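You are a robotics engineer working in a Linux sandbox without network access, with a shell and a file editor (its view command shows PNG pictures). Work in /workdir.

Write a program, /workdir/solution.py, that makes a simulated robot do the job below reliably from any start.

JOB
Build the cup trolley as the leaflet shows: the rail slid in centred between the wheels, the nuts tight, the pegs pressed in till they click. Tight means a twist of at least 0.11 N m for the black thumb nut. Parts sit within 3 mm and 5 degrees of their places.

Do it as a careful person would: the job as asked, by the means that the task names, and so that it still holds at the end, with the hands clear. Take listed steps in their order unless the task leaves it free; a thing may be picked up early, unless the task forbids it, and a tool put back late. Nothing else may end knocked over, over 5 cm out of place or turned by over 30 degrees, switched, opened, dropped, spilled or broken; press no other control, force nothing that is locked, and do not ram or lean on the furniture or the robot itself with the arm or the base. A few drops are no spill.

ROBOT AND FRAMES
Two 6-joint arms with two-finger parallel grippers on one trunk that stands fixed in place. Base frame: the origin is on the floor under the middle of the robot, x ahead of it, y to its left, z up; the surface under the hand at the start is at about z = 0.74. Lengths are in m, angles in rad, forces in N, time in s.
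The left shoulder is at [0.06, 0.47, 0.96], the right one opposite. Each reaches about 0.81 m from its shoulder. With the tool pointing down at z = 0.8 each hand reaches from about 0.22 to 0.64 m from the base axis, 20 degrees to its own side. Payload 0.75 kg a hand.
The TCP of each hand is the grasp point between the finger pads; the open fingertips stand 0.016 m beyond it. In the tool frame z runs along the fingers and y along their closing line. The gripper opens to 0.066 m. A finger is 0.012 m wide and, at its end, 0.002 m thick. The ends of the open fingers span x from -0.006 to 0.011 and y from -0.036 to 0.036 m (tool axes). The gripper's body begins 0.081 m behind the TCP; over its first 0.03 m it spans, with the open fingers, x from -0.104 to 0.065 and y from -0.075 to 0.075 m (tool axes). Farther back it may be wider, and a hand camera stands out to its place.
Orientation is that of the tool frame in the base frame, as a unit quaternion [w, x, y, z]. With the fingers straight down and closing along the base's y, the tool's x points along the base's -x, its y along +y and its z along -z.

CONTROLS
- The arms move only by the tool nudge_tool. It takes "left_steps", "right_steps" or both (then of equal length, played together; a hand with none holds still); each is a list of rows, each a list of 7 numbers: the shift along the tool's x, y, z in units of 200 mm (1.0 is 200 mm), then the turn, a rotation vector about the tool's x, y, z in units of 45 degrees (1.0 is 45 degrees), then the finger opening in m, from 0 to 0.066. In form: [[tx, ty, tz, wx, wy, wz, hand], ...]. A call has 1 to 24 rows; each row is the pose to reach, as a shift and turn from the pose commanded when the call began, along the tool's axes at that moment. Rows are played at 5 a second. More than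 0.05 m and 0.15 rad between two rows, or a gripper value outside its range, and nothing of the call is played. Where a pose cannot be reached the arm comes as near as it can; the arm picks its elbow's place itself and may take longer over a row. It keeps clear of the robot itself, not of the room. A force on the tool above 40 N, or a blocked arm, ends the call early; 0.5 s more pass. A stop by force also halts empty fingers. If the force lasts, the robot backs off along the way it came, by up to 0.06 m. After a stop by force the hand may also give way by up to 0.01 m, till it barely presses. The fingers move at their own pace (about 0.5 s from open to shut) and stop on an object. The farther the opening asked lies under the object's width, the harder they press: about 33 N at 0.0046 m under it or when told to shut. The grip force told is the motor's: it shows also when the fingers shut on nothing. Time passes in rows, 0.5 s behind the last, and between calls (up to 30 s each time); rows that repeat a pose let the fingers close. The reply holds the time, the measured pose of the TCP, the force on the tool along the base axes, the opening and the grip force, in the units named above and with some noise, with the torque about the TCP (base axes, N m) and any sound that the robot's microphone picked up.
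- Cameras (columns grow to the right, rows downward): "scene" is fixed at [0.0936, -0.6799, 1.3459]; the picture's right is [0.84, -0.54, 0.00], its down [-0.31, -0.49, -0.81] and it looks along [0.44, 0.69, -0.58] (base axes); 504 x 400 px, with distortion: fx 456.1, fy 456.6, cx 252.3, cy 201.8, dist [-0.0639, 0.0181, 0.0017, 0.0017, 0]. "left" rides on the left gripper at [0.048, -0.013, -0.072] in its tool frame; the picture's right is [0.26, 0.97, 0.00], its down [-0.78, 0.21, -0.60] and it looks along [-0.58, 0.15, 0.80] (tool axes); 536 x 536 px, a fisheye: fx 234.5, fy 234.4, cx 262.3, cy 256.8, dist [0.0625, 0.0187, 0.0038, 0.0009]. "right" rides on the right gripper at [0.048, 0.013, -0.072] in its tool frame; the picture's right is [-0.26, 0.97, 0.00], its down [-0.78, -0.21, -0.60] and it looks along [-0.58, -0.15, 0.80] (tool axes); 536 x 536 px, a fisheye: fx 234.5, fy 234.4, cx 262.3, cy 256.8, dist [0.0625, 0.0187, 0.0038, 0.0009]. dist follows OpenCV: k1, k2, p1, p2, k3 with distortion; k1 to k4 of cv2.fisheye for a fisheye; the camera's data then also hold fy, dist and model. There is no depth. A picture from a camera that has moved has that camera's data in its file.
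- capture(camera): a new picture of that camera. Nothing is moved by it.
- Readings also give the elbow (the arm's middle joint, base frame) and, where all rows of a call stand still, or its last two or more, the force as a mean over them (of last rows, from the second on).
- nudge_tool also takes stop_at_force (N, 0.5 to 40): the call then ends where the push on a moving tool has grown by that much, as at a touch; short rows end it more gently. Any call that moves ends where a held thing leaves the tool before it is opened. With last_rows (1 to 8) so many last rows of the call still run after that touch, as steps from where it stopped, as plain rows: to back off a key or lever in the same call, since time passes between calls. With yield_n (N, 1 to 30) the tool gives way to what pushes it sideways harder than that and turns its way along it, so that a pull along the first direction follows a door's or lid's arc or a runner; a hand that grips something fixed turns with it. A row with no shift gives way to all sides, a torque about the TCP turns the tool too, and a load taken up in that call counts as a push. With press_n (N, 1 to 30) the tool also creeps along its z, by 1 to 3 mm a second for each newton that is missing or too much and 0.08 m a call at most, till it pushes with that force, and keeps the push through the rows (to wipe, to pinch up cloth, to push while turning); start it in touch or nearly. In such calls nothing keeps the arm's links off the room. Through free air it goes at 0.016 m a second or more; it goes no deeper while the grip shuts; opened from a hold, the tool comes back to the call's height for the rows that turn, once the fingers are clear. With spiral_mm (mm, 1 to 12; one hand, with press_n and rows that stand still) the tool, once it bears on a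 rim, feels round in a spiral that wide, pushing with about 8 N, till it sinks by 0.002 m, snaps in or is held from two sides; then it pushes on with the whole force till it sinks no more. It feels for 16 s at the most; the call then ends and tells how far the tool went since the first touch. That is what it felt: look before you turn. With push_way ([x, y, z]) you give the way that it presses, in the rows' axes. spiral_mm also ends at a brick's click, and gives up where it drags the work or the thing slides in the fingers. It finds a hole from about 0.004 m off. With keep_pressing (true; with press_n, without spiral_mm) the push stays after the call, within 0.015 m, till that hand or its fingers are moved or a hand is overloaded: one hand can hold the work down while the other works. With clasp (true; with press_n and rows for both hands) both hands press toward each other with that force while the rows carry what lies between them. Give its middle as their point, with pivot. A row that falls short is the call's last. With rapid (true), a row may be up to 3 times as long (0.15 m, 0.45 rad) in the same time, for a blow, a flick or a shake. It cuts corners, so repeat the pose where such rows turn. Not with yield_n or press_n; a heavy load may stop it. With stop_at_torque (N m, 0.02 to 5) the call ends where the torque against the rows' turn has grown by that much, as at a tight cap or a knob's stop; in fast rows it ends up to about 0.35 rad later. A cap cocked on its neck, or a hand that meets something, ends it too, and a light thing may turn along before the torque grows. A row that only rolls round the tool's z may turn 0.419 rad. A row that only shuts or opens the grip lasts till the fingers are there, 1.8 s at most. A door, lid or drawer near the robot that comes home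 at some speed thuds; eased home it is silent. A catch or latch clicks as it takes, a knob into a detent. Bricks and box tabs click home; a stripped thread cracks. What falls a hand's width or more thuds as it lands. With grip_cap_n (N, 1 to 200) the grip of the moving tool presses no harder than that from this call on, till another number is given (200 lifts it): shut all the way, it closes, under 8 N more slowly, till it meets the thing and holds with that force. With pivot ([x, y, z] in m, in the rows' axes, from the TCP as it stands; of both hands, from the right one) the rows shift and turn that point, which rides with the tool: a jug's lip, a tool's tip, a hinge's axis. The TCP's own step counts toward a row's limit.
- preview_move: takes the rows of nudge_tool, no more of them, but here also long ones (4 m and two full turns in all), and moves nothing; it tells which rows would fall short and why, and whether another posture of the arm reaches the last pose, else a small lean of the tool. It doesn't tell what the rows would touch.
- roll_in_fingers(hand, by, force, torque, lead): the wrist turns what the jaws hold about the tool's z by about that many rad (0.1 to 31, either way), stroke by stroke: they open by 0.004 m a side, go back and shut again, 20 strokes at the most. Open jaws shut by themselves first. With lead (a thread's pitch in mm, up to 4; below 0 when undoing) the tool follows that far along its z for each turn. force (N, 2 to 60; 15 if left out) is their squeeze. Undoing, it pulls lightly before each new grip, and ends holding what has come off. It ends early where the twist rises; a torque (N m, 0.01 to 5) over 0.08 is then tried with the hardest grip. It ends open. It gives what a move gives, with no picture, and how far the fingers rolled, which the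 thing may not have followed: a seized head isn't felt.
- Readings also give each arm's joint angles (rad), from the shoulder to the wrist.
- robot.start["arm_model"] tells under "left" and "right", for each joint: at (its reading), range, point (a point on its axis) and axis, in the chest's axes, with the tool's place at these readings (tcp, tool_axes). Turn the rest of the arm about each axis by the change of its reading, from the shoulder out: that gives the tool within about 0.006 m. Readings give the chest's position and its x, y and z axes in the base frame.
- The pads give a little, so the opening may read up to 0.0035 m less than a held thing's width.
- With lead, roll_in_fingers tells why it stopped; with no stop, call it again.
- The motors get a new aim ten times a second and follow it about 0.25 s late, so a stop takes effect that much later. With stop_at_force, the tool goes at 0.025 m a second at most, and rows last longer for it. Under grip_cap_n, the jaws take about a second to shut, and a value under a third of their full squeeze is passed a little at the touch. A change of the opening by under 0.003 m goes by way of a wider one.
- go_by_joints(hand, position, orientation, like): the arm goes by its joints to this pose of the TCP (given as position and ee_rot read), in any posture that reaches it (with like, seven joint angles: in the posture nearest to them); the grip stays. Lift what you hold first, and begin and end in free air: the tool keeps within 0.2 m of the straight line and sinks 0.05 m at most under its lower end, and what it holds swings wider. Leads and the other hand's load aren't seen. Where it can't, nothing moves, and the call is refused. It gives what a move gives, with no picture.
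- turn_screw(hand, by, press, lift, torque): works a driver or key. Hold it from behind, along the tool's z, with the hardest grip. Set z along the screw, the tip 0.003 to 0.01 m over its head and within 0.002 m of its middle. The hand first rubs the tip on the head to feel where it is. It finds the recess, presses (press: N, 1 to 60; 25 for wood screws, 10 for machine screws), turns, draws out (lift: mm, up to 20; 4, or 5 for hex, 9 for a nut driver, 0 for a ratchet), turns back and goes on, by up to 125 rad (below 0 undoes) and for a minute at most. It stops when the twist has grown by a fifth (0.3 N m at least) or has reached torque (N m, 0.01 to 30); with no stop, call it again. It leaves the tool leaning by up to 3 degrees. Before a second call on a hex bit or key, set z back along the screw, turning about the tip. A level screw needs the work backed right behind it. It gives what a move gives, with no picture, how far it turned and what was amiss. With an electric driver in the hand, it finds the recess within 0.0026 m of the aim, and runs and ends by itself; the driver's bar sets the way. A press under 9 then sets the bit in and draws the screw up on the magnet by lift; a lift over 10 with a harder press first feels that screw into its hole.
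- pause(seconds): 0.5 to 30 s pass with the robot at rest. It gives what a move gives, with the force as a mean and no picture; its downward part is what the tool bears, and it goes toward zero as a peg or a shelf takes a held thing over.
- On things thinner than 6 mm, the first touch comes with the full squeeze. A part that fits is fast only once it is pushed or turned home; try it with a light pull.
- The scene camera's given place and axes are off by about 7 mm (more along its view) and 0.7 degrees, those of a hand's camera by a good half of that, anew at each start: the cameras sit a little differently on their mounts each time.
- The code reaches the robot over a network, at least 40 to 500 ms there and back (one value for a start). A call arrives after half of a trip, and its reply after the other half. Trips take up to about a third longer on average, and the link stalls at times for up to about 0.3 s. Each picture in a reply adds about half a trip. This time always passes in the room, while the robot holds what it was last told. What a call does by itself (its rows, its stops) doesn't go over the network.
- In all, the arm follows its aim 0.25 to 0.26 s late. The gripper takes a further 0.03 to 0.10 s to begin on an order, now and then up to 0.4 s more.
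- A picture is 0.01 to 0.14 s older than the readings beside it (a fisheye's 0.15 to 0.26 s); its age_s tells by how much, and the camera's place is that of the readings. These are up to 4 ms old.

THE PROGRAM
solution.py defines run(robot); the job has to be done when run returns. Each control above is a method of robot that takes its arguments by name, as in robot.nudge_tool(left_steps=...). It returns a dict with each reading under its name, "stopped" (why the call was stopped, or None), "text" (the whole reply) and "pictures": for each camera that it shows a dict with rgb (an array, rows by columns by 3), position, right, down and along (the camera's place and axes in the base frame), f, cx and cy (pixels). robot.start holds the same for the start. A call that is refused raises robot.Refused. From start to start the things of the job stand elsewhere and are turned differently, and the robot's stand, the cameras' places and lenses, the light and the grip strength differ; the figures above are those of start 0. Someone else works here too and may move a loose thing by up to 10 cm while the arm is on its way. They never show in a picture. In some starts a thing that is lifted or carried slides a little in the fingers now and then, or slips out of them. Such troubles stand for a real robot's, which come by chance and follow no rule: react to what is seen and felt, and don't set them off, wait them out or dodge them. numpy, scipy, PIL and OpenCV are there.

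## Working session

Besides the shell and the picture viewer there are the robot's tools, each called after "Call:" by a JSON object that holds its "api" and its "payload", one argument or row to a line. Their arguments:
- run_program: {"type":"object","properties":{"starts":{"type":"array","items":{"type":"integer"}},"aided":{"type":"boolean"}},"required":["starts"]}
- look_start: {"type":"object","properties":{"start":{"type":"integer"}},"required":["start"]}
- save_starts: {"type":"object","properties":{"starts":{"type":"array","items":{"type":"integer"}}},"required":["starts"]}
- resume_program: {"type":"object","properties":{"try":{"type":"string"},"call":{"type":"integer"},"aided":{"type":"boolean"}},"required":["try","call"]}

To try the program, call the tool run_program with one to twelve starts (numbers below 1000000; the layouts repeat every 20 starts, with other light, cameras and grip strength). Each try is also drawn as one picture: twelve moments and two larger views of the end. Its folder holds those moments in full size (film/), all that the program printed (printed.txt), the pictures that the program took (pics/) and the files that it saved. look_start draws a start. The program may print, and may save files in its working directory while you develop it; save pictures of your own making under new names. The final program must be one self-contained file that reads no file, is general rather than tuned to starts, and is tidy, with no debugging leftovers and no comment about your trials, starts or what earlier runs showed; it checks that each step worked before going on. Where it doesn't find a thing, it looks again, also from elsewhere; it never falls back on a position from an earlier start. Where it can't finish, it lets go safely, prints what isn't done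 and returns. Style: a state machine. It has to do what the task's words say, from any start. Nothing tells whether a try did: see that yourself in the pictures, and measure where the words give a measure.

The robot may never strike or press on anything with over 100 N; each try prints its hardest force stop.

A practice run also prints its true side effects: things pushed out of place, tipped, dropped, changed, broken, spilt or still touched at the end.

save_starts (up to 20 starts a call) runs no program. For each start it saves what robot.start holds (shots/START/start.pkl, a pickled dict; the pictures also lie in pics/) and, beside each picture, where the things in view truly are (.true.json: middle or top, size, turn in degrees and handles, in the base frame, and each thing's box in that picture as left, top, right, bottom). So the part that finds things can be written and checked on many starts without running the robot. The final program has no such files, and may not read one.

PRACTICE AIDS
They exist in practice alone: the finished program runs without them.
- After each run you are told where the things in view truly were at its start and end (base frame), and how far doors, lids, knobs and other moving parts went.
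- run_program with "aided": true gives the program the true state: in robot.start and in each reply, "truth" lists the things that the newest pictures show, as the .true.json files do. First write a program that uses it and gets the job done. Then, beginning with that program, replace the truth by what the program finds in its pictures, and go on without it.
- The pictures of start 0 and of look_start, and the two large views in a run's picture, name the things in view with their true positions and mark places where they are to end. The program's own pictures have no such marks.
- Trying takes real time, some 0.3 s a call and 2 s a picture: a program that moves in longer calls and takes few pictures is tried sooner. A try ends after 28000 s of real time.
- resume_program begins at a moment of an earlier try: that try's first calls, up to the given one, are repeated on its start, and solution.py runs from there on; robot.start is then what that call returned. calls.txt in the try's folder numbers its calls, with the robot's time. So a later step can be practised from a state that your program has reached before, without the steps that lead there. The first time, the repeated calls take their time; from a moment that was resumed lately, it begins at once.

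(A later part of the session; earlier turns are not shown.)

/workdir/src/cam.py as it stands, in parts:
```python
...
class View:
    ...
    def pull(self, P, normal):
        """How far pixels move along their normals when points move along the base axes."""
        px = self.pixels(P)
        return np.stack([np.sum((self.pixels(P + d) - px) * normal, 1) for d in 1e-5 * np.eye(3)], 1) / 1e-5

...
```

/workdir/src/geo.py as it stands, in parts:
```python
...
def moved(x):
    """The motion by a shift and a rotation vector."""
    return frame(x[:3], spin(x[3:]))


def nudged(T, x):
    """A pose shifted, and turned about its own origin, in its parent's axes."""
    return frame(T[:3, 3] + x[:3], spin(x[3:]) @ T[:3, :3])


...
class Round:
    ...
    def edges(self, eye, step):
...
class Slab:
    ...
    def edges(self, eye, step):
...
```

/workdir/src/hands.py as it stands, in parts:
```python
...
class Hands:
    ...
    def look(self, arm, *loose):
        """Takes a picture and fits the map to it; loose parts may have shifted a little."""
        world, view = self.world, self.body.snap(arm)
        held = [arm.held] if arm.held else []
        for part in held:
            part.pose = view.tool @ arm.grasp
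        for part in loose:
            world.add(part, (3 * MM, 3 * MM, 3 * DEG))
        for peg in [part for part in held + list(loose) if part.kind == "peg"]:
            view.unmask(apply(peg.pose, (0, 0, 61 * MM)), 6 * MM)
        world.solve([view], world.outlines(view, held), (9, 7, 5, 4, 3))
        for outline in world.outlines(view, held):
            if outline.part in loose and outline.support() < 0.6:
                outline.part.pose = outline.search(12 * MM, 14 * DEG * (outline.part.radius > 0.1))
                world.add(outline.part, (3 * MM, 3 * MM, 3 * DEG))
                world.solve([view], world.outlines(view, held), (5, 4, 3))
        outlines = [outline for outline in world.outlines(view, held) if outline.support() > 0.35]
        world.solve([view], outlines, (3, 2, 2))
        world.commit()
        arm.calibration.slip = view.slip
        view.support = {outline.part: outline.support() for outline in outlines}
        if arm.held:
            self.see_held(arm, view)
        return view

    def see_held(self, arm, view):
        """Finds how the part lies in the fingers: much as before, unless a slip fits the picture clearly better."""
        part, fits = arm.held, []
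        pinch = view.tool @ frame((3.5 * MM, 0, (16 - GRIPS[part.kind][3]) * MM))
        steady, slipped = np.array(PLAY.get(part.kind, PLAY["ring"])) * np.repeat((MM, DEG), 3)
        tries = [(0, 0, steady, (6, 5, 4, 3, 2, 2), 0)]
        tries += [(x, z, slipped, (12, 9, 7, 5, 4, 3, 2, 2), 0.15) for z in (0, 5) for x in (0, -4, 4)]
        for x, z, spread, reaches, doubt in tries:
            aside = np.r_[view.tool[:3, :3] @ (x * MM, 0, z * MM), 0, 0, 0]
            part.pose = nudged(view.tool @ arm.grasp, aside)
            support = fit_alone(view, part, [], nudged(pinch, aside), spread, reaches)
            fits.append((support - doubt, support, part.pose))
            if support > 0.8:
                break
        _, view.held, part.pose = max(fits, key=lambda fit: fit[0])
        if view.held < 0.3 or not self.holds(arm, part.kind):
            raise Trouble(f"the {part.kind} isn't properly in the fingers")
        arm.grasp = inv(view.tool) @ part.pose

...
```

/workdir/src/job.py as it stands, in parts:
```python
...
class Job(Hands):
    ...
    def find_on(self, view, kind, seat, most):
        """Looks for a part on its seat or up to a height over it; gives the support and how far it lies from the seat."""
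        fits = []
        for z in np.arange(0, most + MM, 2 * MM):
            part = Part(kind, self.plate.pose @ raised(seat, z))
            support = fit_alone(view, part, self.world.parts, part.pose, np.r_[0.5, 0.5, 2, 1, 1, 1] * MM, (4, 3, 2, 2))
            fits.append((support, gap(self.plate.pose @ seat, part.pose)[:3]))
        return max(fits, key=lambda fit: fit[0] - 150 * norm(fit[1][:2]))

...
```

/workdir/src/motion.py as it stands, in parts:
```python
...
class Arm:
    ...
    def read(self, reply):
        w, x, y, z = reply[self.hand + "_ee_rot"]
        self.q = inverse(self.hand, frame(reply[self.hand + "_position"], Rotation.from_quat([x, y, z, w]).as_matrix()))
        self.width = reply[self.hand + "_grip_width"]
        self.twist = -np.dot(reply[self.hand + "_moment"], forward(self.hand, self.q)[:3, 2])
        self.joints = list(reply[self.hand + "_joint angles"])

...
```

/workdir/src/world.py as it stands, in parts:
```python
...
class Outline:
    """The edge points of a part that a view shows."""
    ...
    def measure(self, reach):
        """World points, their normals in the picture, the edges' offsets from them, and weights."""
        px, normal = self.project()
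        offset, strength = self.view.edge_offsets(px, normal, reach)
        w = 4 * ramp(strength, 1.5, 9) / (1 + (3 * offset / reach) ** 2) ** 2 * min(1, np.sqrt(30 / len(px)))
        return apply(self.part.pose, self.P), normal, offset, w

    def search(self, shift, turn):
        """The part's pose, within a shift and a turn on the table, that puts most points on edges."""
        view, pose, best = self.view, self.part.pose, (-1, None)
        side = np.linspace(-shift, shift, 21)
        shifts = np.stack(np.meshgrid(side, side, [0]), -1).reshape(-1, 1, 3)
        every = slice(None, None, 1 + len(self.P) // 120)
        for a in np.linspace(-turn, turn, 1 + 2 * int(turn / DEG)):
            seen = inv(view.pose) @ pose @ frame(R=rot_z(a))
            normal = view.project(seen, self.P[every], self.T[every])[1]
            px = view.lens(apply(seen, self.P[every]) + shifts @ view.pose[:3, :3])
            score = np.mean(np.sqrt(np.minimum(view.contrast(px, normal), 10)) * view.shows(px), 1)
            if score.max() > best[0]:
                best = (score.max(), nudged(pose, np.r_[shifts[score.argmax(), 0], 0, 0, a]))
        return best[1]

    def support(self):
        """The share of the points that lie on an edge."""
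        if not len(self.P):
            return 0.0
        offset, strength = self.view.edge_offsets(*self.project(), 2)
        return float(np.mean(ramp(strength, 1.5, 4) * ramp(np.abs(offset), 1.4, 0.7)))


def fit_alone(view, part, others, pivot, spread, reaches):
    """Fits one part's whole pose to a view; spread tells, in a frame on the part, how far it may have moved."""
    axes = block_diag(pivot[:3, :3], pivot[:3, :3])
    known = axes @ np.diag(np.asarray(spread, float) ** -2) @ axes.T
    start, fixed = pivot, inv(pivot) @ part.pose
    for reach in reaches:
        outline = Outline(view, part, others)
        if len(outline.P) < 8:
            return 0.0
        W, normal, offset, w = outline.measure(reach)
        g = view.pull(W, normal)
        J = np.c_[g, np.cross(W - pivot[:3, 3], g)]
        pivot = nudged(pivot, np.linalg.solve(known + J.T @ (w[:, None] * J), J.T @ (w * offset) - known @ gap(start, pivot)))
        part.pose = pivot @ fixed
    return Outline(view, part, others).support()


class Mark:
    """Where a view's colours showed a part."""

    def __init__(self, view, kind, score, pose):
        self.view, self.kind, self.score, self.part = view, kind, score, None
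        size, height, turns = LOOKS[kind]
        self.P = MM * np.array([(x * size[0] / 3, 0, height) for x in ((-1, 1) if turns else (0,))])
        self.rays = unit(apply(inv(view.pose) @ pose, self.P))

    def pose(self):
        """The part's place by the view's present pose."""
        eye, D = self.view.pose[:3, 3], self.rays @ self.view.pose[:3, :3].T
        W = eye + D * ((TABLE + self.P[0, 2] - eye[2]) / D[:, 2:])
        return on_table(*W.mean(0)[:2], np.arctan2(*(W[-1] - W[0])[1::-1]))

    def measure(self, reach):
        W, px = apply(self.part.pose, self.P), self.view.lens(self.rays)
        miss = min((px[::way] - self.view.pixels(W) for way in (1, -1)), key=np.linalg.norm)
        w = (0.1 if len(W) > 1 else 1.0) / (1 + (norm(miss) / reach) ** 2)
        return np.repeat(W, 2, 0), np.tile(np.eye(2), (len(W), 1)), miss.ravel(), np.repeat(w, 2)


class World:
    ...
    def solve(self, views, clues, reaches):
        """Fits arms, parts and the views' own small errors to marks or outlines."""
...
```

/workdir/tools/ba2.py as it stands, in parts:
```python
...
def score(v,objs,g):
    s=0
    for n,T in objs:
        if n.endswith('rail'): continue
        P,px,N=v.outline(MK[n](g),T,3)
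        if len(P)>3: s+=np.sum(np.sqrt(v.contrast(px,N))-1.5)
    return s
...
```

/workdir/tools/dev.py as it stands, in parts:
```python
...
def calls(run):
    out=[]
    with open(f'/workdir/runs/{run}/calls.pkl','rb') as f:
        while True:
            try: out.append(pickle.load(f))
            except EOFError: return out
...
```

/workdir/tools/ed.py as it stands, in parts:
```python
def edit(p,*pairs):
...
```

```bash
cd /workdir; cat src/plan.py; cat tools/dbg.py tools/dev.py tools/ed.py tools/lg.sh tools/zm.py; cat solution.py
```

```text
from motion import *


# ---------------------------------------------------------------- where the hand may stand

REACH = 0.592
TILTS = np.array([0, 10, 18, 25, 31, 37, 43]) * DEG
HEADINGS = np.arange(24) * 15 * DEG
GRIPS = {  # in mm: width, room on each side, height of the pinch, its depth in the fingers, lowest place of the tips
    "plate": (57.9, 4, 47, 7, 40), "axle": (9.7, 9, 25, 10, 14),
    "spacer": (16.6, 7, 5, 3.5, 1.5), "wheel": (36, 6, 8, 5, 1.5),
    "rail": (20, 7, 11, 8, 2), "deck": (39.4, 8, 18, 6, 11.5), "nut": (20, 7, 8.5, 5.5, 2),
    "pad": (55.6, 5.2, 10, 7, 2.5), "peg": (12, 4, 32, 8, 20)}


def opening_for(kind):
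    return min(OPEN, (GRIPS[kind][0] + 2 * GRIPS[kind][1]) * MM)


def grasp_pose(kind, p, heading, tilt):
    """The tool's pose for pinching a part above the point p of its base."""
    _, _, height, depth, lowest = GRIPS[kind]
    height = max(height, lowest + 6 * np.sin(tilt) + depth * np.cos(tilt))
    across = 0 if kind == "nut" and tilt == 0 else 3.5
    return pointing(p + height * MM * UP, heading, tilt) @ frame(-MM * np.array([across, 0, 16 - depth]))


def hand_points(opening):
    """Points on the underside of the hand, in the tool's frame."""
    cuts = np.array([(16, -5, 11, 0, 3), (0, -7, 13, 0, 10), (-20, -14, 17, 2, 19), (-40, -21, 25, 4, 25), (-60, -26, 28, 6, 25)])
    cuts = np.r_[cuts, (cuts[1:] + cuts[:-1]) / 2]
    finger = MM * np.array([(x, y, z) for z, x0, x1, y0, y1 in cuts for x in (x0, (x0 + x1) / 2, x1) for y in (y0, y1)])
    body = [(x, y, -81) for x in np.linspace(-104, 65, 15) for y in np.linspace(-75, 75, 13)]
    body += [(x, y, z) for x in (-104, 70) for y in np.linspace(-75, 75, 5) for z in (-115, -160)]
    body += [(x, y, -66) for x in (40, 52, 64) for y in (-24, -8, 8, 24)]
    return np.vstack(both_fingers(finger, opening) + [MM * np.array(body)])


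def underside(part):
    """Points on the underside of a part, in its own frame."""
    P = np.c_[bench_grid((-0.12, -0.056), (0.121, 0.057), 8 * MM).reshape(-1, 2), np.zeros(31 * 15)]
    return P[part.shape.distance(P) < 4 * MM]


def clearances(P, things):
    """For each of several sets of points, how near it comes to each thing."""
    low, high = P.reshape(-1, 3).min(0)[:2], P.reshape(-1, 3).max(0)[:2]
    near = [thing for thing in things if not isinstance(thing, Part)
            or norm(thing.xy - np.clip(thing.xy, low, high)) < thing.radius + 0.02]
    return np.array([thing.distance(P).min(-1) for thing in near])


def strain(hand, T):
    """How awkward a pose is for an arm; infinite if it is out of reach."""
    q, stretch = inverse(hand, T), norm(wrist(hand, T))
    if not 0.2 < stretch < REACH or q[1] > 66 * DEG or not 12 * DEG < q[4] < 105 * DEG or abs(q[5]) > 140 * DEG:
        return np.inf
    return 2 * ramp(stretch, 0.56, REACH) ** 2 + 0.25 * q[5] ** 2 + 0.5 * q[3] ** 2


def stance_cost(hand, poses, points, things):
    """The cost of each of some poses of the tool, by reach, tilt and the room round the hand."""
    costs = np.array([max(strain(hand, T), strain(hand, raised(T, 0.07)))
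                      + 2.5 * (np.arccos(np.clip(-T[2, 2], -1, 1)) / (30 * DEG)) ** 2 for T in poses])
    able = np.flatnonzero(np.isfinite(costs))
    if len(able):
        P = np.array([apply(poses[k], points) for k in able])
        room = clearances(P, things)
        costs[able] += np.sum(4 * ramp(room, 12 * MM, 0) ** 2 + 30 * ramp(room, 1 * MM, -4 * MM), 0)
        costs[able[(room[-1] < -2 * MM) | (P[..., 2].min(1) < TABLE - MM)]] = np.inf
    return costs


def stance_costs(hand, kind, base, things, tilts=TILTS, headings=HEADINGS):
    """The cost of pinching a part that has a pose, for each tilt and heading of the tool in the part's frame."""
    poses = [base @ grasp_pose(kind, np.zeros(3), heading, tilt) for tilt in tilts for heading in headings]
    return stance_cost(hand, poses, hand_points(opening_for(kind)), things).reshape(len(tilts), len(headings))


Move = namedtuple("Move", "cost hand grip grasp goal", defaults=[None] * 4)


def holds(part):
    """The grips, spots and headings for pinching a part; the plate across the two studs at one end, or by one axle."""
    if part.kind == "plate":
        return [("plate", spot * (1, 0, 0), HEADINGS[::12]) for spot in STUDS[::2]] + [
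            ("axle", spot, HEADINGS) for spot in STUDS if not part.has("wheel")]
    if part.kind == "rail":
        return [("rail", np.array([-RAIL_GRIP, 0, 0]), HEADINGS[:1])]
    return [(part.kind, np.zeros(3), HEADINGS)]


def best_move(part, goal, things, tilts=TILTS):
    """The easiest way for one hand to pick a part up and take it to a pose; the ground is the last of the things."""
    best, others = Move(np.inf), [thing for thing in things if thing is not part]
    for hand in SIDE:
        for grip, spot, headings in holds(part):
            start = stance_costs(hand, grip, part.pose @ frame(spot), others, tilts, headings) + 25 * (grip == "axle")
            for end in [goal, goal @ frame(R=rot_z(np.pi))][:1 + (part.kind == "deck")]:
                if start.min() >= best.cost:
                    break
                finish = stance_costs(hand, grip, end @ frame(spot), others, tilts, headings)
                costs = start + (finish.min(1, keepdims=True) if part.kind in ROUND else finish)
                i, j = np.unravel_index(costs.argmin(), costs.shape)
                if part.kind in ROUND:
                    end = end @ frame(R=rot_z(headings[finish[i].argmin()] - headings[j]))
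                if costs[i, j] < best.cost:
                    best = Move(costs[i, j], hand, grip, grasp_pose(grip, spot, headings[j], tilts[i]), end)
    return best


def free_places(part, things, ground, reserved):
    """Poses on the table where a part would have room, away from reserved points."""
    xy = bench_grid((0.26, -0.36), (0.6, 0.33), 0.02).reshape(-1, 2)
    yaw = yaw_of(part.pose)
    P = at_height(xy, 0)[:, None] + underside(part)[::1 if part.kind in ROUND else 3] @ rot_z(yaw).T
    room = np.min([thing.distance(P).min(1) for thing in things if thing is not part], 0)
    room = np.minimum(room, ground.cells(ground.inside, P[..., :2]).min(1) - 0.01)
    if len(reserved):
        room = np.minimum(room, cKDTree(reserved[:, :2]).query(P[..., :2])[0].min(1) + 0.01)
    return [(on_table(*p, yaw), 4 * ramp(d, 0.04, 0.02)) for p, d in zip(xy, room) if d > 0.02]


def best_stop(part, goal, things, ground, reserved, tilts=TILTS):
    """A move to a free place from which the part is easy to take on to its goal, and the cost of both moves."""
    hands = [hand for hand in SIDE if np.isfinite(stance_costs(hand, part.kind, goal, [ground], tilts).min())]
    offers = []
    for place, cost in free_places(part, things, ground, reserved):
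        far = min((norm(place[:2, 3] - shoulder(hand)[:2]) for hand in hands), default=1)
        offers.append((cost + 8 * ramp(far, 0.52, 0.62) + 6 * norm(place[:2, 3] - part.xy), cost, place))
    best, tried, others = (np.inf, Move(np.inf)), [], [thing for thing in things if thing is not part]
    for _, cost, place in sorted(offers, key=lambda offer: offer[0]):
        if len(tried) < (5 if best[1].hand else 25) and all(norm(place[:2, 3] - xy) > 0.035 for xy in tried):
            tried.append(place[:2, 3])
            first = best_move(part, place, things)
            if first.cost + cost < best[0]:
                cost += first.cost + best_move(Part(part.kind, place), goal, others, tilts).cost
                best = (cost, first) if cost < best[0] else best
    return best


def way_over(A, B, hand, points, things, margin, step):
    """Poses from A to B: straight up, across as low as is safe, and straight down."""
    start, end = inverse(hand, A), inverse(hand, B)
    n = 2 + int(max(norm(B[:3, 3] - A[:3, 3]) / step, np.abs(end - start).max() / (3.5 * step)))
    across = [frame(p, forward(hand, q)[:3, :3]) for p, q in zip(np.linspace(A[:3, 3], B[:3, 3], n), np.linspace(start, end, n))]
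    for height in np.arange(min(A[2, 3], B[2, 3]), TABLE + 0.3, 0.01):
        level = [raised(T, max(0, height - T[2, 3])) for T in across]
        P = np.array([apply(T, points) for T in level])
        P = np.vstack([P, (P[1:] + P[:-1]) / 2])
        if min(clearances(P, things).min(), P[..., 2].min() - TABLE) > margin:
            break
    return line(A, level[0], step) + level[1:] + line(level[-1], B, step)


# ---------------------------------------------------------------- where the trolley is built

CHEST = 0.185
RAIL_GRIP, RAIL_START = 42 * MM, -0.197


def zone(pose, x0, x1, half):
    """Points on the table that fill a strip along a pose's x."""
    xy = bench_grid((x0, -half), (x1 + MM, half + MM), half / round(half / 0.008)).reshape(-1, 2)
    return apply(pose, np.c_[xy, np.zeros(len(xy))])


def stand(station, margin):
    """The table under the finished trolley."""
    return np.vstack([zone(station, -0.076 - margin, 0.076 + margin, 0.05 + margin),
                      zone(station, -0.11 - margin, 0.11 + margin, 0.01 + margin)])


def lane(station, margin):
    """The table under the rail as it comes in."""
    return zone(station, RAIL_START - 0.11 - margin, -0.08, 0.02 + margin)


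def slide_way(start, station):
    """The plate's poses as it slides to the station, turning as little as may be."""
    turn = wrapped(yaw_of(station) - yaw_of(start), np.pi)
    return line(start, on_table(*station[:2, 3], yaw_of(start) + turn), 0.012, 0.1)


def track(start, station, margin):
    """The table over which the plate slides."""
    under = zone(frame(), -0.075 - margin, 0.075 + margin, 0.042 + margin)
    return np.vstack([apply(T, under) for T in slide_way(start, station)])


def in_the_way(plate, station, parts, margin):
    """The parts that lie on the plate's way or where the trolley is to stand, or would be left where the rail comes in."""
    taken, feed = np.vstack([stand(station, margin), track(plate.pose, station, 0.7 * margin)]), lane(station, margin)

    def lies_on(part, P):
        P = P[norm(P[:, :2] - part.xy) < part.radius]
        return len(P) and part.distance(P).min() < 0

    return [part for part in parts if part.kind not in ("plate", "peg")
            and (lies_on(part, taken) or part.kind not in ("spacer", "wheel", "rail") and lies_on(part, feed))]


def lean_costs(hand, P, margin, most):
    """What it costs to tilt the tool so far that it reaches points."""
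    far = norm(P[:, :2] - shoulder(hand)[:2]) + margin
    lean = np.arcsin(ramp(far, 0.582, 0.782))
    return np.where(lean <= most, 0.6 * ramp(far, 0.555, 0.582) + 2 * (lean / (30 * DEG)) ** 2, np.inf)


def station_strain(station, margin):
    """How hard the work is at a station: wheels and rail come from the right, nuts go on upright, pegs come from the left."""
    studs, around = apply(station, STUDS), apply(station, np.r_[PEG_HOLES, -PEG_HOLES])
    wheels = np.minimum(lean_costs("right", studs, margin, 34 * DEG), 3.5 + lean_costs("left", studs, margin, 30 * DEG))
    nuts = np.minimum(lean_costs("left", studs, margin, 0), 4 + lean_costs("right", studs, margin, 0))
    cost = 2 * wheels.sum() + nuts.sum() + lean_costs("left", around, margin, 25 * DEG).sum()
    if not np.isfinite(cost) or lane(station, margin)[:, 0].min() < CHEST + 2 * margin:
        return np.inf
    return cost + min(feed_strain(station, tilt, margin) for tilt in TILTS[:4])


def feed_strain(station, tilt, margin):
    """How hard it is for the right arm to bring the rail in with a tilt of the tool."""
    return 4 * (tilt / (30 * DEG)) ** 2 + max(
        strain("right", grasp_pose("rail", apply(station, (x, 0, 0.019)), yaw_of(station), tilt))
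        for x in (RAIL_START - RAIL_GRIP, -0.08 + 2.5 * margin))


def choose_station(plate, world, ground):
    """The place for the plate that makes the work easiest."""
    bother = {"holder": np.inf, "deck": 25, "rail": 25, "pad": 3, "nut": 3, "spacer": 3, "wheel": 3}
    places = [on_table(x, y, yaw) for x in np.arange(0.30, 0.49, 0.01) for y in np.arange(-0.1, 0.19, 0.01)
              for yaw in np.arange(40, 151, 10) * DEG]
    best = (np.inf, None)
    for cost, place in sorted(((station_strain(place, 8 * MM), place) for place in places), key=lambda offer: offer[0]):
        inside = ground.cells(ground.inside, zone(place, -0.076, 0.076, 0.05)[:, :2]).min()
        cost += 6 * ramp(inside, 0.05, 0.015) ** 2
        if cost < best[0] and inside > 0.012:
            cost += sum(bother[part.kind] for part in in_the_way(plate, place, world.parts, 14 * MM))
            cost += sum(3 * ramp(peg.distance(stand(place, 0)).min(), 0.05, 0.015) for peg in world.of_kind("peg"))
            best = min(best, (cost, place), key=lambda offer: offer[0])
    if best[1] is None:
        raise Trouble("there is no room to build the trolley")
    return best[1]
import sys; sys.path.insert(0,'/workdir/tools')
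from dev import *
from du import crop, grid, NAME
from job import *
import copy
np.set_printoptions(linewidth=200,suppress=True,precision=1)
def overlay(H,view,name,extra=(),c=(262,215),half=150,sc=3):
    held=[a.held for a in H.arms.values() if a.held and a.hand==view.hand]
    O=H.world.outlines(view,held); pts=[np.vstack([o.project()[0] for o in O]) if O else [],np.vstack([Outline(view,p).project()[0] for p in held+list(extra)]) if held or extra else []]
    cv2.imwrite(f'o_{name}.png',crop(view,c,half,sc,pts,gamma=0.75))
def tr(robot,kinds=None,near=None,r=0.13):
    out=[]
    for t in robot.truth or []:
        k=NAME.get(t['name'],t['name'])
        if (kinds is None or k in kinds) and (near is None or norm(np.array(t['centre'][:2])-near[:2])<r): out.append(f"{k}{np.round((np.array(t['centre'])-[0,0,TABLE])*1e3).astype(int).tolist()}y{t['yaw']:.0f}t{t['tilt']}".replace(' ',''))
    return ' '.join(out)
def save(H,tag=''):
    r=H.body.robot; H.body.robot=None; rep=H.body.reply; H.body.reply=None
    pickle.dump(H,open(f'state{r.n+r.base}.pkl','wb')); H.body.robot=r; H.body.reply=rep; print('==',r.n+r.base,tag,'t',round(r.last['clock']))
def load(robot,run,n):
    H=pickle.load(open(f'/workdir/runs/{run}/state{n}.pkl','rb')); H.body.robot=robot
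    if robot: robot.base=n
    H.troubles=[]; H.loose_nut=getattr(H,'loose_nut',None); H.body.sounds=[]
    for p in H.world.parts+[a.held for a in H.arms.values() if a.held]:
        J=getattr(p,'joined',[]); p.joined=[]; p.shape=SHAPES[p.kind]
        for j in J: p.join(*j)
    return H
_look=Hands.look
def look(self,arm,*loose,**kw):
    r=self.body.robot; g0=arm.grasp; p0=[p.pose for p in loose]; snap=self.body.snap; got=[]
    self.body.snap=lambda a:(got.append(snap(a)),got[-1])[1]
    try: v=_look(self,arm,*loose,**kw)
    finally:
        del self.body.snap; v=got[-1]; n=r.n+r.base
        with open('looks.pkl','ab') as f: pickle.dump(dict(n=r.n,hand=v.hand,tool=v.tool,mount=arm.calibration.mount,opening=v.opening,parts=[(p.kind,p.pose,list(p.joined)) for p in self.world.parts],held=(arm.held.kind,arm.held.pose) if arm.held else None),f)
        sup=getattr(v,'support',{}); s=f' L{n} {arm.hand[0]}'
        for p,q in zip(loose,p0): d=gap(q,p.pose); s+=f' {p.kind} {sup.get(p,0):.2f} {np.r_[d[:2]/MM,d[5]/DEG]}'
        if arm.held: d=gap(g0,arm.grasp); s+=f' held {getattr(v,"held",0):.2f} {np.r_[d[:3]/MM,d[3:]/DEG]} w{arm.width*1e3:.1f}'
        print(s+(' T '+tr(r,['rail','deck','plate']) if arm.held and arm.held.kind in ('rail','deck') else '')); overlay(self,v,f'{n}')
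    return v
Hands.look=look
_th=Hands.take_hold
def take_hold(self,part,move):
    if move.hand: T=part.pose@move.grasp; print(f' take {part.kind} {part.xy*1e3} {move.hand} cost {move.cost:.1f} tilt {np.arccos(min(1,-T[2,2]))/DEG:.0f} head {wrapped(yaw_of(T)+np.pi-bearing(move.hand,part.xy))/DEG:.0f}')
    return _th(self,part,move)
Hands.take_hold=take_hold
def play(H,until='done',steps=99,limit=4):
    r=H.body.robot
    out=sys.stdout; sys.stdout=open('log.txt','a',buffering=1); t0=time.process_time(); w0=time.time()
    try:
        for _ in range(steps):
            if H.state==until or len(H.troubles)>limit: break
            H.step(); save(H,H.state)
            if H.plate and r.truth: print('  T',tr(r,None,H.plate.xy,0.075))
    except Exception: traceback.print_exc(file=sys.stdout); print(traceback.format_exc()[-300:],file=out)
    sys.stdout=out; print(H.state,H.troubles,'cpu',round(time.process_time()-t0),'wall',round(time.time()-w0))

RES={}
def start(robot,table):
    """resumed runs find their saved state by the clock"""
    t=robot.start['clock']
    if t<1: return Job(robot)
    best=None
    for run,n in table:
        for l in open(f'/workdir/runs/{run}/calls.txt'):
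            if l.split()[0]==str(n) and (best is None or abs(float(l.split()[1])-t)<best[0]): best=(abs(float(l.split()[1])-t),run,n)
    print('resume',best); return load(robot,*best[1:])
import sys; sys.path.insert(0,'/workdir/src')
import pickle, numpy as np, time, os, traceback
class Tap:
    """logs every call and reply"""
    def __init__(s,robot):
        s._r=robot; s.base=0; s.start=robot.start; s.Refused=robot.Refused; s.n=0; s.f=open('calls.pkl','wb'); s.truth={}
        pickle.dump(('start',{},dict(robot.start)),s.f); s.see(robot.start); s.last=robot.start
    def see(s,r):
        if r.get('truth'): s.truth=r['truth']
    def __getattr__(s,name):
        if name.startswith('_'): raise AttributeError(name)
        def call(**kw):
            s.n+=1
            try: r=getattr(s._r,name)(**kw)
            except s.Refused as e:
                print('REFUSED',name,e); pickle.dump((name,kw,str(e)),s.f); raise
            pickle.dump((name,kw,dict(r)),s.f); s.f.flush(); s.see(r)
            if 'clock' in r: s.last=r
            if r.get('stopped'): print('STOPPED',s.n,r['stopped'])
            return r
        return call
def calls(run):
    out=[]
    with open(f'/workdir/runs/{run}/calls.pkl','rb') as f:
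        while True:
            try: out.append(pickle.load(f))
            except EOFError: return out
class Replay:
    """plays a log back to the program, whatever it asks"""
    class Refused(Exception): pass
    class End(BaseException): pass
    def __init__(s,run,n=0): s.log=calls(run); s.start=s.last=s.log[0][2]; s.n=n; s.truth=s.start.get('truth')
    def __getattr__(s,name):
        if name.startswith('_'): raise AttributeError(name)
        def call(**kw):
            s.n+=1
            if s.n>=len(s.log) or s.log[s.n][0]!=name: raise s.End(f'call {s.n} {name}')
            r=s.log[s.n][2]
            if isinstance(r,str): raise s.Refused(r)
            if 'clock' in r: s.last=r
            if r.get('truth'): s.truth=r['truth']
            return r
        return call
def edit(p,*pairs):
    p='/workdir/'+p; s=open(p).read()
    for a,b in pairs:
        if isinstance(a,tuple):
            i=s.index(a[0]); j=s.index(a[1],i) if a[1] else len(s); s=s[:i]+b+s[j:]
        else:
            assert s.count(a)==1,(p,a,s.count(a)); s=s.replace(a,b)
    open(p,'w').write(s)
#!/bin/bash
grep -v "^  T" /workdir/runs/$1/log.txt | grep -v "^ L[0-9]* . [a-z]* 0.[6-9][0-9] \[[-0. 1-9]*\]\( held 0.[5-9].*\)\?$" | cut -c1-${2:-170}
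import sys; sys.path.insert(0,'/workdir/tools')
from tru1 import *
# zm.py out cols half scale mode run:n,n,...
out,cols,half,sc,mode=sys.argv[1],int(sys.argv[2]),int(sys.argv[3]),float(sys.argv[4]),sys.argv[5]; ims=[]
for a in sys.argv[6:]:
    run,ns=a.split(':'); LL={L['n']:L for L in light(run)}
    for n in ns.split(','):
        L=LL[int(n)]; v=mkview(L); parts=mkparts(L,SHAPES); held=[p for p in parts if p.held]
        c=v.pixels(apply(held[0].pose,(0,0,MID[held[0].kind]*MM))) if held else v.pixels(apply(v.tool,(0.003,0,0.02)))
        pts=[np.vstack([np.zeros((0,2))]+[Outline(v,p,parts).project()[0] for p in parts if p.held==h and len(Outline(v,p,parts).P)]) for h in (False,True)]
        for m in mode:
            im=crop(v,c,half,sc,pts if m=='o' else (),gamma=0.7); cv2.putText(im,f'{run[-2:]}:{n}',(4,16),0,0.5,(0,255,255),1); ims.append(im)
grid(ims,cols,out)
import sys; sys.path.insert(0,'/workdir/tools')
from dbg import *
def run(robot):
    robot=Tap(robot); H=Job(robot)
    play(H,'set_plate',1)
    deck=H.world.of_kind('deck')[0]
    H.world.remove(deck); real=H.plate
    p=Part('plate',raised(deck.pose,-38*MM)); SH=SHAPES['plate']; p.shape=Shape(); p.join('deck',frame(38*MM*UP)); H.world.add(p); H.plate=p; H.state='pegs'
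    _r=H.recover
    def rec():
        for arm in H.arms.values():
            if arm.held: H.put_aside(arm)
        return 'pegs'
    H.recover=rec; H.__class__.recover=lambda s:rec(); del H.recover
    play(H,'inspect',8)
```

```bash
cd /workdir; for s in 45 47; do echo == $s; cut -c1-150 runs/026_start$s/log.txt | head -70; done; ls runs/026_start45 | head -30
```

```text
== 45
== 20 set_plate t 29
  T plate[501,-38,28]y-48t0
 take peg [288.5  76.1] left cost 0.2 tilt 0 head -23
 L22 l peg 0.91 [ 0.6 -0.7  0.6]
   at [-0.5 -0.4 -0.7]
 L26 l peg 0.78 [0.6 0.2 0. ]
 L29 l plate 0.89 [ 1.4 -0.3  0.2] held 0.92 [ 0.4 -0.   0.  -0.4  0.  -0. ] w10.8
   sunk 0.4 [-0.3 -0.1]
   sunk 0.4 [ 1.9 -1. ]
   sunk 0.0 [-0.7  0.2]
 L36 l plate 0.87 [0.2 0.7 0.1] held 0.88 [ 0.2  0.1 -0.  -0.1  0.2  0. ] w10.8
   sunk 1.0 [ 1.4 -0. ]
   sunk 0.1 [-0.9 -0.4]
   sunk 0.7 [ 2.4 -0. ]
 L43 l plate 0.89 [-0. -0.  0.] held 0.89 [ 0.   0.   0.  -0.1 -0.   0. ] w10.8
   sunk 0.8 [0.5 0.4]
   sunk 0.3 [-1.  -2.2]
   sunk 0.8 [ 0.5 -0.4]
 L49 l plate 0.89 [-0. -0. -0.] held 0.90 [ 0.  0. -0.  0.  0.  0.] w10.8
   sunk 0.7 [-0.7 -0.8]
   sunk 0.7 [ 1.7 -0.8]
   sunk 0.0 [-0.1  0.7]
 L55 l plate 0.89 [ 0.1 -0.   0. ] held 0.89 [ 0.   0.  -0.  -0.1  0.   0. ] w10.8
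pegs: the peg doesn't go in
== 55 recover t 141
  T deck[533,235,12]y-106t0
 L57 l holder 0.97 [0.1 0.1 0. ] held 0.72 [-0.2 -0.2 -0.   0.4  0.2 -0. ] w10.8
   sunk 6.1 [-1.1  1.7]
 L64 l peg 0.90 [ 0.6 -0.9  0.7]
== 64 pegs t 157
  T deck[533,235,12]y-106t0
 take peg [289.8  75.1] left cost 0.2 tilt 0 head -22
 L66 l peg 0.89 [-0.   0.2 -0.1]
   at [-0.3 -0.5  0.2]
 L69 l peg 0.72 [0.3 0.7 0. ]
 L72 l plate 0.88 [ 0.1 -0.4 -0.1] held 0.88 [ 0.3 -0.   0.  -0.3 -0.1 -0. ] w10.9
   sunk 0.5 [ 0.4 -0.2]
   sunk 0.5 [ 1.7 -0.8]
   sunk -0.5 [-0.7  1.4]
 L79 l plate 0.88 [0.1 0.5 0.1] held 0.91 [ 0.2  0.1 -0.  -0.1  0.3  0. ] w10.9
   sunk 0.2 [ 0.4 -0.3]
   sunk 0.1 [ 2.  -0.6]
   sunk -0.5 [-0.8 -1.6]
 L86 l plate 0.89 [-0.  0.  0.] held 0.90 [-0.   0.   0.   0.  -0.1  0. ] w10.9
   sunk 0.1 [ 0.9 -0.7]
   sunk 0.1 [ 1.7 -1.3]
   sunk -0.6 [-0.9 -0.3]
 L93 l plate 0.89 [ 0. -0. -0.] held 0.87 [ 0.  -0.  -0.  -0.1  0.1 -0. ] w10.9
   sunk 0.5 [ 0.5 -0.5]
   sunk 0.3 [-0.  -0.4]
   sunk 0.4 [ 2.3 -0.9]
 L99 l plate 0.89 [0. 0. 0.] held 0.90 [ 0.2  0.1 -0.  -0.   0.3  0. ] w10.9
pegs: the peg doesn't go in
== 101 recover t 245
  T deck[533,235,12]y-106t0
 L103 l holder 0.98 [0.  0.2 0.2] held 0.84 [-0.  -0.2 -0.   0.3  0.2 -0. ] w10.9
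   sunk 2.8 [0.2 0.2]
 L110 l peg 0.90 [ 0.5 -0.7  0.5]
== 110 pegs t 261
  T deck[533,235,12]y-106t0
 take peg [290.1  75.2] left cost 0.2 tilt 0 head -22
 L112 l peg 0.88 [-0. -0.  0.]
   at [ 0.6 -0.  -0.4]
 L115 l peg 0.75 [0.8 0.4 0. ]
 L118 l plate 0.88 [0.1 0.3 0.1] held 0.89 [-0.  -0.3  0.   0.  -0.5 -0. ] w10.8
   sunk 0.7 [-0.1 -0.6]
   sunk 0.7 [ 1.2 -0.8]
   sunk -0.9 [-0.1 -0.5]
 L125 l plate 0.87 [-0.  0.  0.] held 0.90 [ 0.4 -0.1 -0.  -0.1  0.4 -0. ] w10.8
   sunk 0.4 [ 0.4 -0.1]
== 47
== 20 set_plate t 34
  T plate[478,52,28]y171t0
 take peg [336.2 145.2] left cost 0.4 tilt 0 head -35
 L22 l peg 0.96 [ 0.3 -0.2  0. ]
   at [ 0.2  0.2 -0.4]
 L25 l peg 0.87 [ 0.7 -0.5  0. ]
 L28 l plate 0.93 [ 3.2  0.3 -0.1] held 0.89 [ 0.2  0.1  0.  -0.3 -0.3 -0. ] w10.9
   sunk 2.4 [-0.3 -0.8]
 L32 l plate 0.91 [ 0.  -0.4  0.3] held 0.86 [ 1.2 -0.  -0.1 -0.4  2.   0. ] w10.9
   press 5 [-1.3 -0.2 38.9] []
   press 7 [-1.1 -0.4 35.4] ['heard: snap']
 L38 l plate 0.86 [-0.  -0.2  0.1]
   lean (0.91, array([-0.3,  0.4]))
== 38 pegs t 90
  T deck[569,234,12]y98t0
 take peg [333.3 177.1] left cost 0.7 tilt 0 head -35
 L40 l peg 0.92 [ 0.1 -0.1 -0. ]
   at [ 0.  -0.1 -0. ]
 L43 l peg 0.78 [ 0.  -0.1 -0. ]
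 L47 l plate 0.86 [-0.4  0.1  0.1] held 0.92 [ 0.1 -0.1  0.   0.  -0.1 -0. ] w11.0
   sunk 2.7 [-0.4 -0.1]
 L51 l plate 0.84 [-0.   0.1  0.1] held 0.90 [ 0.4 -0.  -0.   0.1  0.6  0. ] w11.0
   press 5 [ 0.3 -0.4 38.5] []
   press 7 [ 0.2 -0.5 38.6] []
   press 9 [ 0.  -0.5 38.4] []
   press 11 [ 0.  -0.5 38.4] []
   press 13 [-0.9  0.  36.9] []
 L58 l plate 0.39 [-2.8  0.6  2. ] held 0.88 [ 0.  -0.1 -0.   0.   0.1 -0. ] w11.0
pegs: the plate isn't where it was
== 58 recover t 127
  T deck[567,234,16]y100t3
 L60 l holder 0.00 [11.1 10.3  0.6] held 0.42 [-1.8 -0.9 -4.1 -0.1 -3.5 -0. ] w11.0
recover: the holder isn't where it was
== 60 recover t 134
  T 
 L62 l holder 0.00 [0.7 3.3 3.2] held 0.48 [-2.2  0.   2.2 -0.   5.8  0. ] w11.0
recover: the holder isn't where it was
== 62 recover t 136
  T 
 L64 l holder 0.00 [ 1.5 -3.3  1.5] held 0.40 [ 0.3  0.2  0.  -0.1  0.7 -0. ] w11.0
recover: the holder isn't where it was
== 64 recover t 139
  T 
 L66 l holder 0.00 [-0.6  3.  -0.5] held 0.41 [ 0.2  0.1  0.  -0.   0.5 -0. ] w11.0
recover: the holder isn't where it was
== 66 recover t 142
  T 
calls.pkl
calls.txt
film
film.png
log.txt
looks.pkl
o_103.png
o_110.png
o_112.png
o_115.png
o_118.png
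o_125.png
o_131.png
o_138.png
o_144.png
o_147.png
o_154.png
o_156.png
o_159.png
o_162.png
o_169.png
o_175.png
o_181.png
o_187.png
o_191.png
o_197.png
o_22.png
o_26.png
o_29.png
o_36.png
```

```bash
cd /workdir; python3 tools/zm.py v/a.png 3 120 2 ro 026_start45:29 026_start46:29 2>&1 | tail -3; grep -n "^ L" runs/026_start46/log.txt | head -5; sed -n 44,62p runs/026_start47/calls.txt | cut -c1-200; python3 - <<'E'
import sys; sys.path.insert(0,'/workdir/tools')
from dev import *
C=calls('026_start47')
for n in range(51,59):
    r=C[n][2]
    print(n,C[n][0],r.get('stopped'),[l for l in r['text'].splitlines() if 'heard' in l or 'force' in l and 'left' in l], r.get('left_position'))
E
```

```text
4: L22 l peg 0.94 [ 0.4 -0.5 -1.5]
6: L25 l peg 0.77 [ 1.  -0.3  0. ]
7: L29 l plate 0.90 [ 3.4  0.5 -0.1] held 0.81 [ 0.2 -0.2  0.  -0.1 -0.  -0. ] w10.4
11: L36 l plate 0.83 [-0.1 -0.1 -0. ] held 0.89 [ 0.2  0.2 -0.  -0.4  0.2  0. ] w10.4
15: L41 l plate 0.86 [-0.1  0.  -0. ] held 0.87 [ 0.   0.1 -0.  -0.2  0.   0. ] w10.4
44 103.4 s nudge_tool
45 109.2 s nudge_tool
46 110.6 s nudge_tool
47 110.9 s capture
48 112.8 s nudge_tool
49 114.4 s nudge_tool
50 117.6 s nudge_tool
51 117.9 s capture
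52 119.6 s nudge_tool
53 121.0 s nudge_tool
54 122.4 s nudge_tool
55 123.8 s nudge_tool
56 125.2 s nudge_tool
57 127.2 s nudge_tool
58 127.5 s capture
59 133.6 s nudge_tool
60 133.9 s capture
61 136.4 s nudge_tool
62 136.7 s capture
51 capture None [] None
52 nudge_tool None ['left_wrist_force: [-9.9, 3.8, 10.7]', 'left_grasp_force: 20.9'] [0.5864, 0.2723, 0.7828]
53 nudge_tool None ['left_wrist_force: [7.7, -3.4, 1.3]', 'left_grasp_force: 21.3'] [0.5863, 0.2722, 0.783]
54 nudge_tool None ['left_wrist_force: [-1.8, 0.6, 7.6]', 'left_grasp_force: 21.3'] [0.5862, 0.2722, 0.7828]
55 nudge_tool None ['left_wrist_force: [11.7, -4.5, 7.9]', 'left_grasp_force: 20.9'] [0.5862, 0.2722, 0.7828]
56 nudge_tool None ['left_wrist_force: [-4.7, 2.2, 1.6]', 'left_grasp_force: 21.1'] [0.5853, 0.2727, 0.7813]
57 nudge_tool None ['left_wrist_force: [-5.1, 1.1, -3.8]', 'left_grasp_force: 21.4'] [0.5841, 0.273, 0.7873]
58 capture None [] None
```

View /workdir/v/a.png

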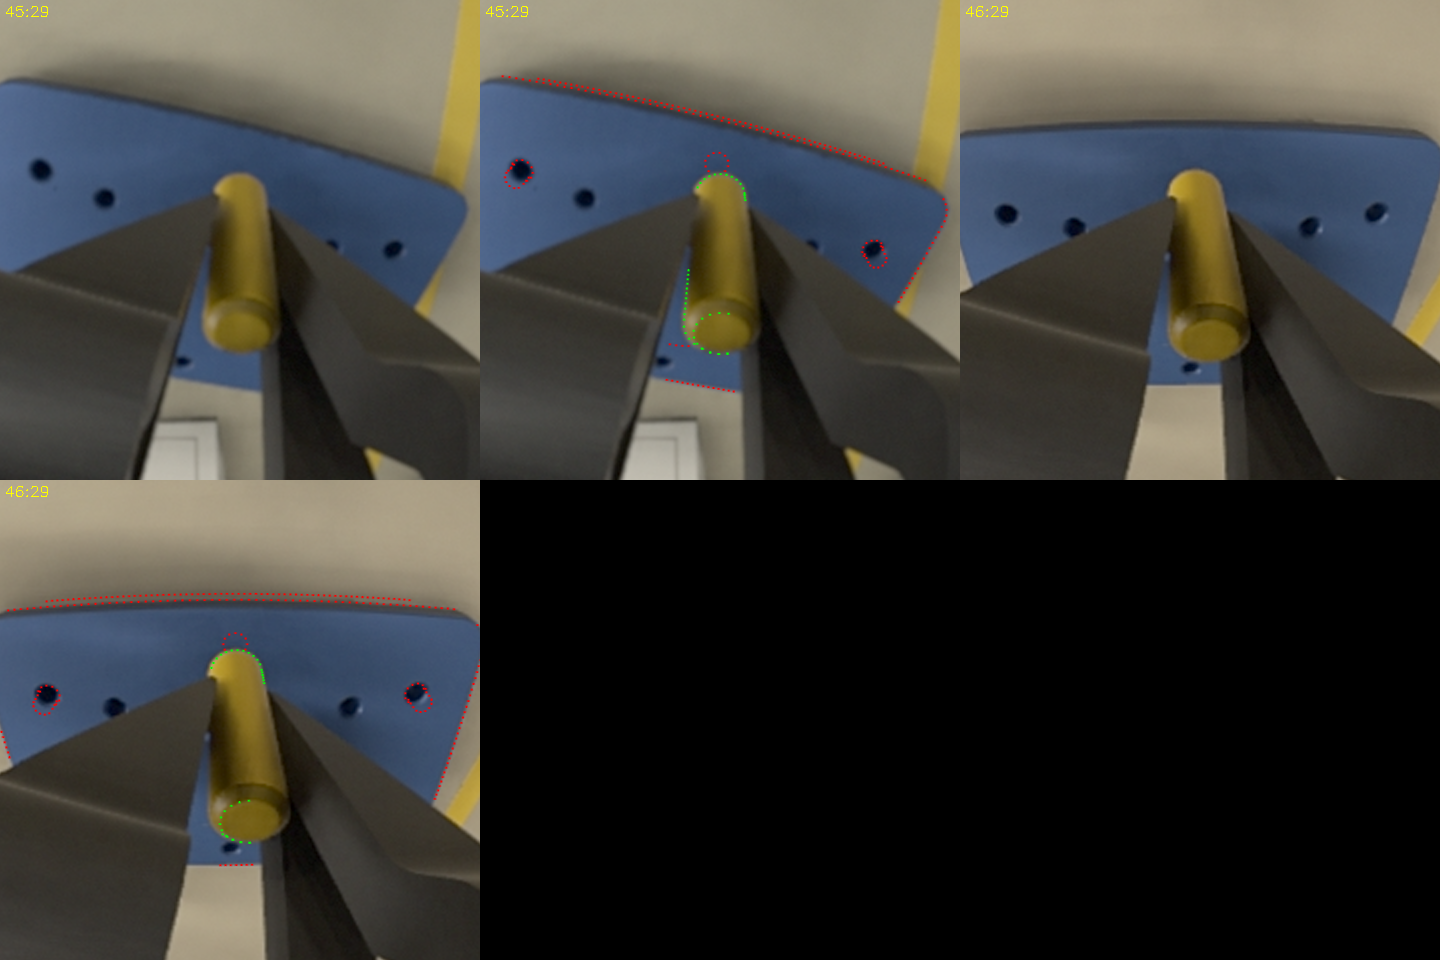

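```bash
cd /workdir; python3 - <<'E'
import sys; sys.path.insert(0,'/workdir/tools')
from dev import *
C=calls('026_start47')
for n in (56,57,59): print(C[n][2]['text'][:900]); print('---')
E
```

```text
clock: 125.2
left_position: [0.5853, 0.2727, 0.7813]
left_ee_rot: [0.024, -0.409, 0.912, 0.012]
left_wrist_force: [-4.7, 2.2, 1.6]
left_moment: [-0.16, -0.32, 0.05]
left_grip_width: 0.011
left_grasp_force: 21.1
left_joint angles: [0.377, 0.942, 0.0, 0.995, -0.054, 1.189, 1.241]
left_elbow: [0.3195, 0.3649, 1.0888]
right_position: [0.28, -0.4195, 0.9804]
right_ee_rot: [0.001, -0.113, 0.994, -0.001]
right_wrist_force: [-0.4, 0.9, -0.1]
right_moment: [-0.03, 0.0, 0.0]
right_grip_width: 0.066
right_grasp_force: 0.0
right_joint angles: [0.227, -0.407, 0.0, 2.243, -0.002, 1.304, 0.0]
right_elbow: [-0.0025, -0.479, 1.2602]
left joints allow a turn about the tool's z of: [4.189, -1.745]
chest position: [0.0, -0.0, 0.96]
chest axes: [[1.0, 0.0, 0.0], [0.0, 1.0, 0.0], [0.0, 0.0, 1.0]]
---
clock: 127.2
left_position: [0.5841, 0.273, 0.7873]
left_ee_rot: [0.021, -0.41, 0.912, 0.016]
left_wrist_force: [-5.1, 1.1, -3.8]
left_moment: [-0.1, -0.23, -0.01]
left_grip_width: 0.011
left_grasp_force: 21.4
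left_joint angles: [0.379, 0.935, 0.0, 0.986, -0.054, 1.215, 1.241]
left_elbow: [0.3131, 0.3681, 1.0925]
right_position: [0.28, -0.4195, 0.9804]
right_ee_rot: [0.001, -0.113, 0.994, -0.001]
right_wrist_force: [-0.3, 0.3, -0.8]
right_moment: [-0.02, 0.0, -0.01]
right_grip_width: 0.066
right_grasp_force: 0.0
right_joint angles: [0.227, -0.407, 0.0, 2.243, -0.002, 1.304, 0.0]
right_elbow: [-0.0025, -0.479, 1.2602]
left joints allow a turn about the tool's z of: [4.189, -1.745]
chest position: [0.0, -0.0, 0.96]
chest axes: [[1.0, 0.0, 0.0], [0.0, 1.0, 0.0], [0.0, 0.0, 1.0]]
---
clock: 133.6
left_position: [0.3384, 0.1366, 0.8054]
left_ee_rot: [0.021, 0.51, 0.86, 0.014]
left_wrist_force: [-1.0, 1.5, -4.4]
left_moment: [-0.15, -0.2, 0.0]
left_grip_width: 0.011
left_grasp_force: 21.1
left_joint angles: [0.894, 0.501, 0.0, 1.754, -0.054, 0.86, -0.143]
left_elbow: [0.1833, 0.3147, 1.1963]
right_position: [0.28, -0.4195, 0.9804]
right_ee_rot: [0.001, -0.113, 0.994, -0.001]
right_wrist_force: [0.3, 0.4, -1.1]
right_moment: [-0.04, -0.03, 0.03]
right_grip_width: 0.066
right_grasp_force: 0.1
right_joint angles: [0.227, -0.407, 0.0, 2.243, -0.002, 1.304, 0.0]
right_elbow: [-0.0025, -0.479, 1.2602]
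left joints allow a turn about the tool's z of: [2.793, -3.142]
chest position: [0.0, -0.0, 0.96]
chest axes: [[1.0, 0.0, 0.0], [0.0, 1.0, 0.0], [0.0, 0.0, 1.0]]
heard: thud, thud, thud, thud
---
```

```bash
cd /workdir; cp -r src src_ctx7; cd tools; cat > /tmp/e1.py <<'E'
from ed import edit
edit('src/world.py',
('''        """The part's pose, within a shift and a turn on the table, that puts most points on edges."""''',
 '''        """The part's pose, within a level shift and turn, that puts most points on edges; before it, its score."""'''),
('''        return best[1]

    def support''','''        return best

    def support'''),
(('def fit_alone(','class Mark:'),'''def fit_alone(views, part, others, pivot, spread, reaches):
    """Fits one part's whole pose to views; spread tells, in a frame on the part, how far it may have moved."""
    axes = block_diag(pivot[:3, :3], pivot[:3, :3])
    known = axes @ np.diag(np.asarray(spread, float) ** -2) @ axes.T
    start, fixed = pivot, inv(pivot) @ part.pose
    for reach in reaches:
        H, b = known, -known @ gap(start, pivot)
        for outline in [Outline(view, part, others) for view in views]:
            if len(outline.P) >= 8:
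                W, normal, offset, w = outline.measure(reach)
                g = outline.view.pull(W, normal)
                J = np.c_[g, np.cross(W - pivot[:3, 3], g)]
                H, b = H + J.T @ (w[:, None] * J), b + J.T @ (w * offset)
        pivot = nudged(pivot, np.linalg.solve(H, b))
        part.pose = pivot @ fixed
    return np.mean([Outline(view, part, others).support() for view in views])


'''),
('''        if not len(self.P):
            return 0.0''','''        if len(self.P) < 8:
            return 0.0'''))
edit('src/hands.py',
("outline.search(12 * MM, 14 * DEG * (outline.part.radius > 0.1))","outline.search(12 * MM, 14 * DEG * (outline.part.radius > 0.1))[1]"),
("fit_alone(view, part, [], nudged","fit_alone([view], part, [], nudged"))
import re
s=open('/workdir/src/job.py').read().replace('fit_alone(view,','fit_alone([view],'); open('/workdir/src/job.py','w').write(s)
E
python3 /tmp/e1.py; cat tru1.py; ls ../runs | tr '\n' ' '; du -sh ../runs; df -h /workdir | tail -1
```

```text
import sys; sys.path.insert(0,'/workdir/tools')
from cal6 import *
def light(run):
    """looks with truth, pictures as uint8"""
    p=f'/workdir/runs/{run}/light.pkl'
    if os.path.exists(p): return pickle.load(open(p,'rb'))
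    C=calls(run); out=looks(run)
    for L in out: L['truth']=C[L['n']][2].get('truth') or []
    pickle.dump(out,open(p,'wb')); return out
def true_of(L,kind,p):
    c=[t for t in L['truth'] if NAME.get(t['name'])==kind]
    return min(c,key=lambda t:norm(np.array(t['centre'])-p),default=None)
MID=dict(spacer=4.5,wheel=8,nut=7,pad=8.5,deck=12,rail=10,peg=34.5,plate=28)
if __name__=='__main__':
  res={}
  for run in sys.argv[1:]:
    for L in light(run):
        if not L['held']: continue
        k,T=L['held']; pl=[p for kk,p,j in L['parts'] if kk=='plate']
        if not pl: continue
        c=apply(T,(0,0,MID[k]*MM)); t=true_of(L,k,c); tp=true_of(L,'plate',c)
        if t is None or tp is None or norm(c[:2]-pl[0][:2,3])>0.09 or norm(t['centre']-c)>0.02: continue
        ty=tp['yaw']*DEG; ty+=np.pi*(abs(wrapped(ty-yaw_of(pl[0])))>1.5)
        rel=apply(inv(on_table(*tp['centre'][:2],yaw_of(pl[0]))),t['centre']); est=apply(inv(pl[0]),c)
        e=pl[0][:3,:3]@(rel-est); h=unit(L['tool'][:3,0]*(1,1,0)); ee=np.array([e@h,e@np.cross(-UP,h)*SIDE[L['hand']],e[2]])/MM
        res.setdefault(k,[]).append(np.r_[ee,t['tilt'],np.arccos(T[2,2])/DEG,c[2]*1e3-740,L['n'],int(run[-2:])])
  for k,v in res.items():
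    v=np.array(v); print(k,len(v),'true-est (toward tool +x, y, up) median',np.median(v[:,:3],0),'mad',1.48*np.median(np.abs(v[:,:3]-np.median(v[:,:3],0)),0),'tilt',np.median(v[:,3:5],0))
    for s in np.unique(v[:,-1]): print('     ',int(s),np.median(v[v[:,-1]==s,:5],0),end='')
    print()
  pickle.dump(res,open('/tmp/res.pkl','wb'))
002_start0 003_start0 004_start0 004_start1 004_start2 004_start3 005_start18 006_start10 006_start14 006_start17 006_start2 006_start3 006_start5 006_start8 006_start9 007_start0 007_start1 007_start10 007_start11 007_start19 007_start2 007_start3 007_start4 007_start5 007_start6 007_start7 007_start9 008_start19 009_start19 010_start11 011_start11 012_start11 013_start11 014_start11 014_start2 015_start11 015_start2 016_start11 017_start2 018_start0 018_start7 018_start9 019_start9 020_start9 021_start9 022_start9 023_start9 024_start20 024_start21 024_start22 024_start23 024_start24 024_start25 025_start26 025_start27 025_start28 025_start29 025_start40 025_start41 025_start43 025_start44 026_start42 026_start45 026_start46 026_start47 6.1G	../runs
/dev/vda        252G  7.7G   74G  10% /Traceback (most recent call last):
  File "/tmp/e1.py", line 1, in <module>
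    from ed import edit
ModuleNotFoundError: No module named 'ed'
```

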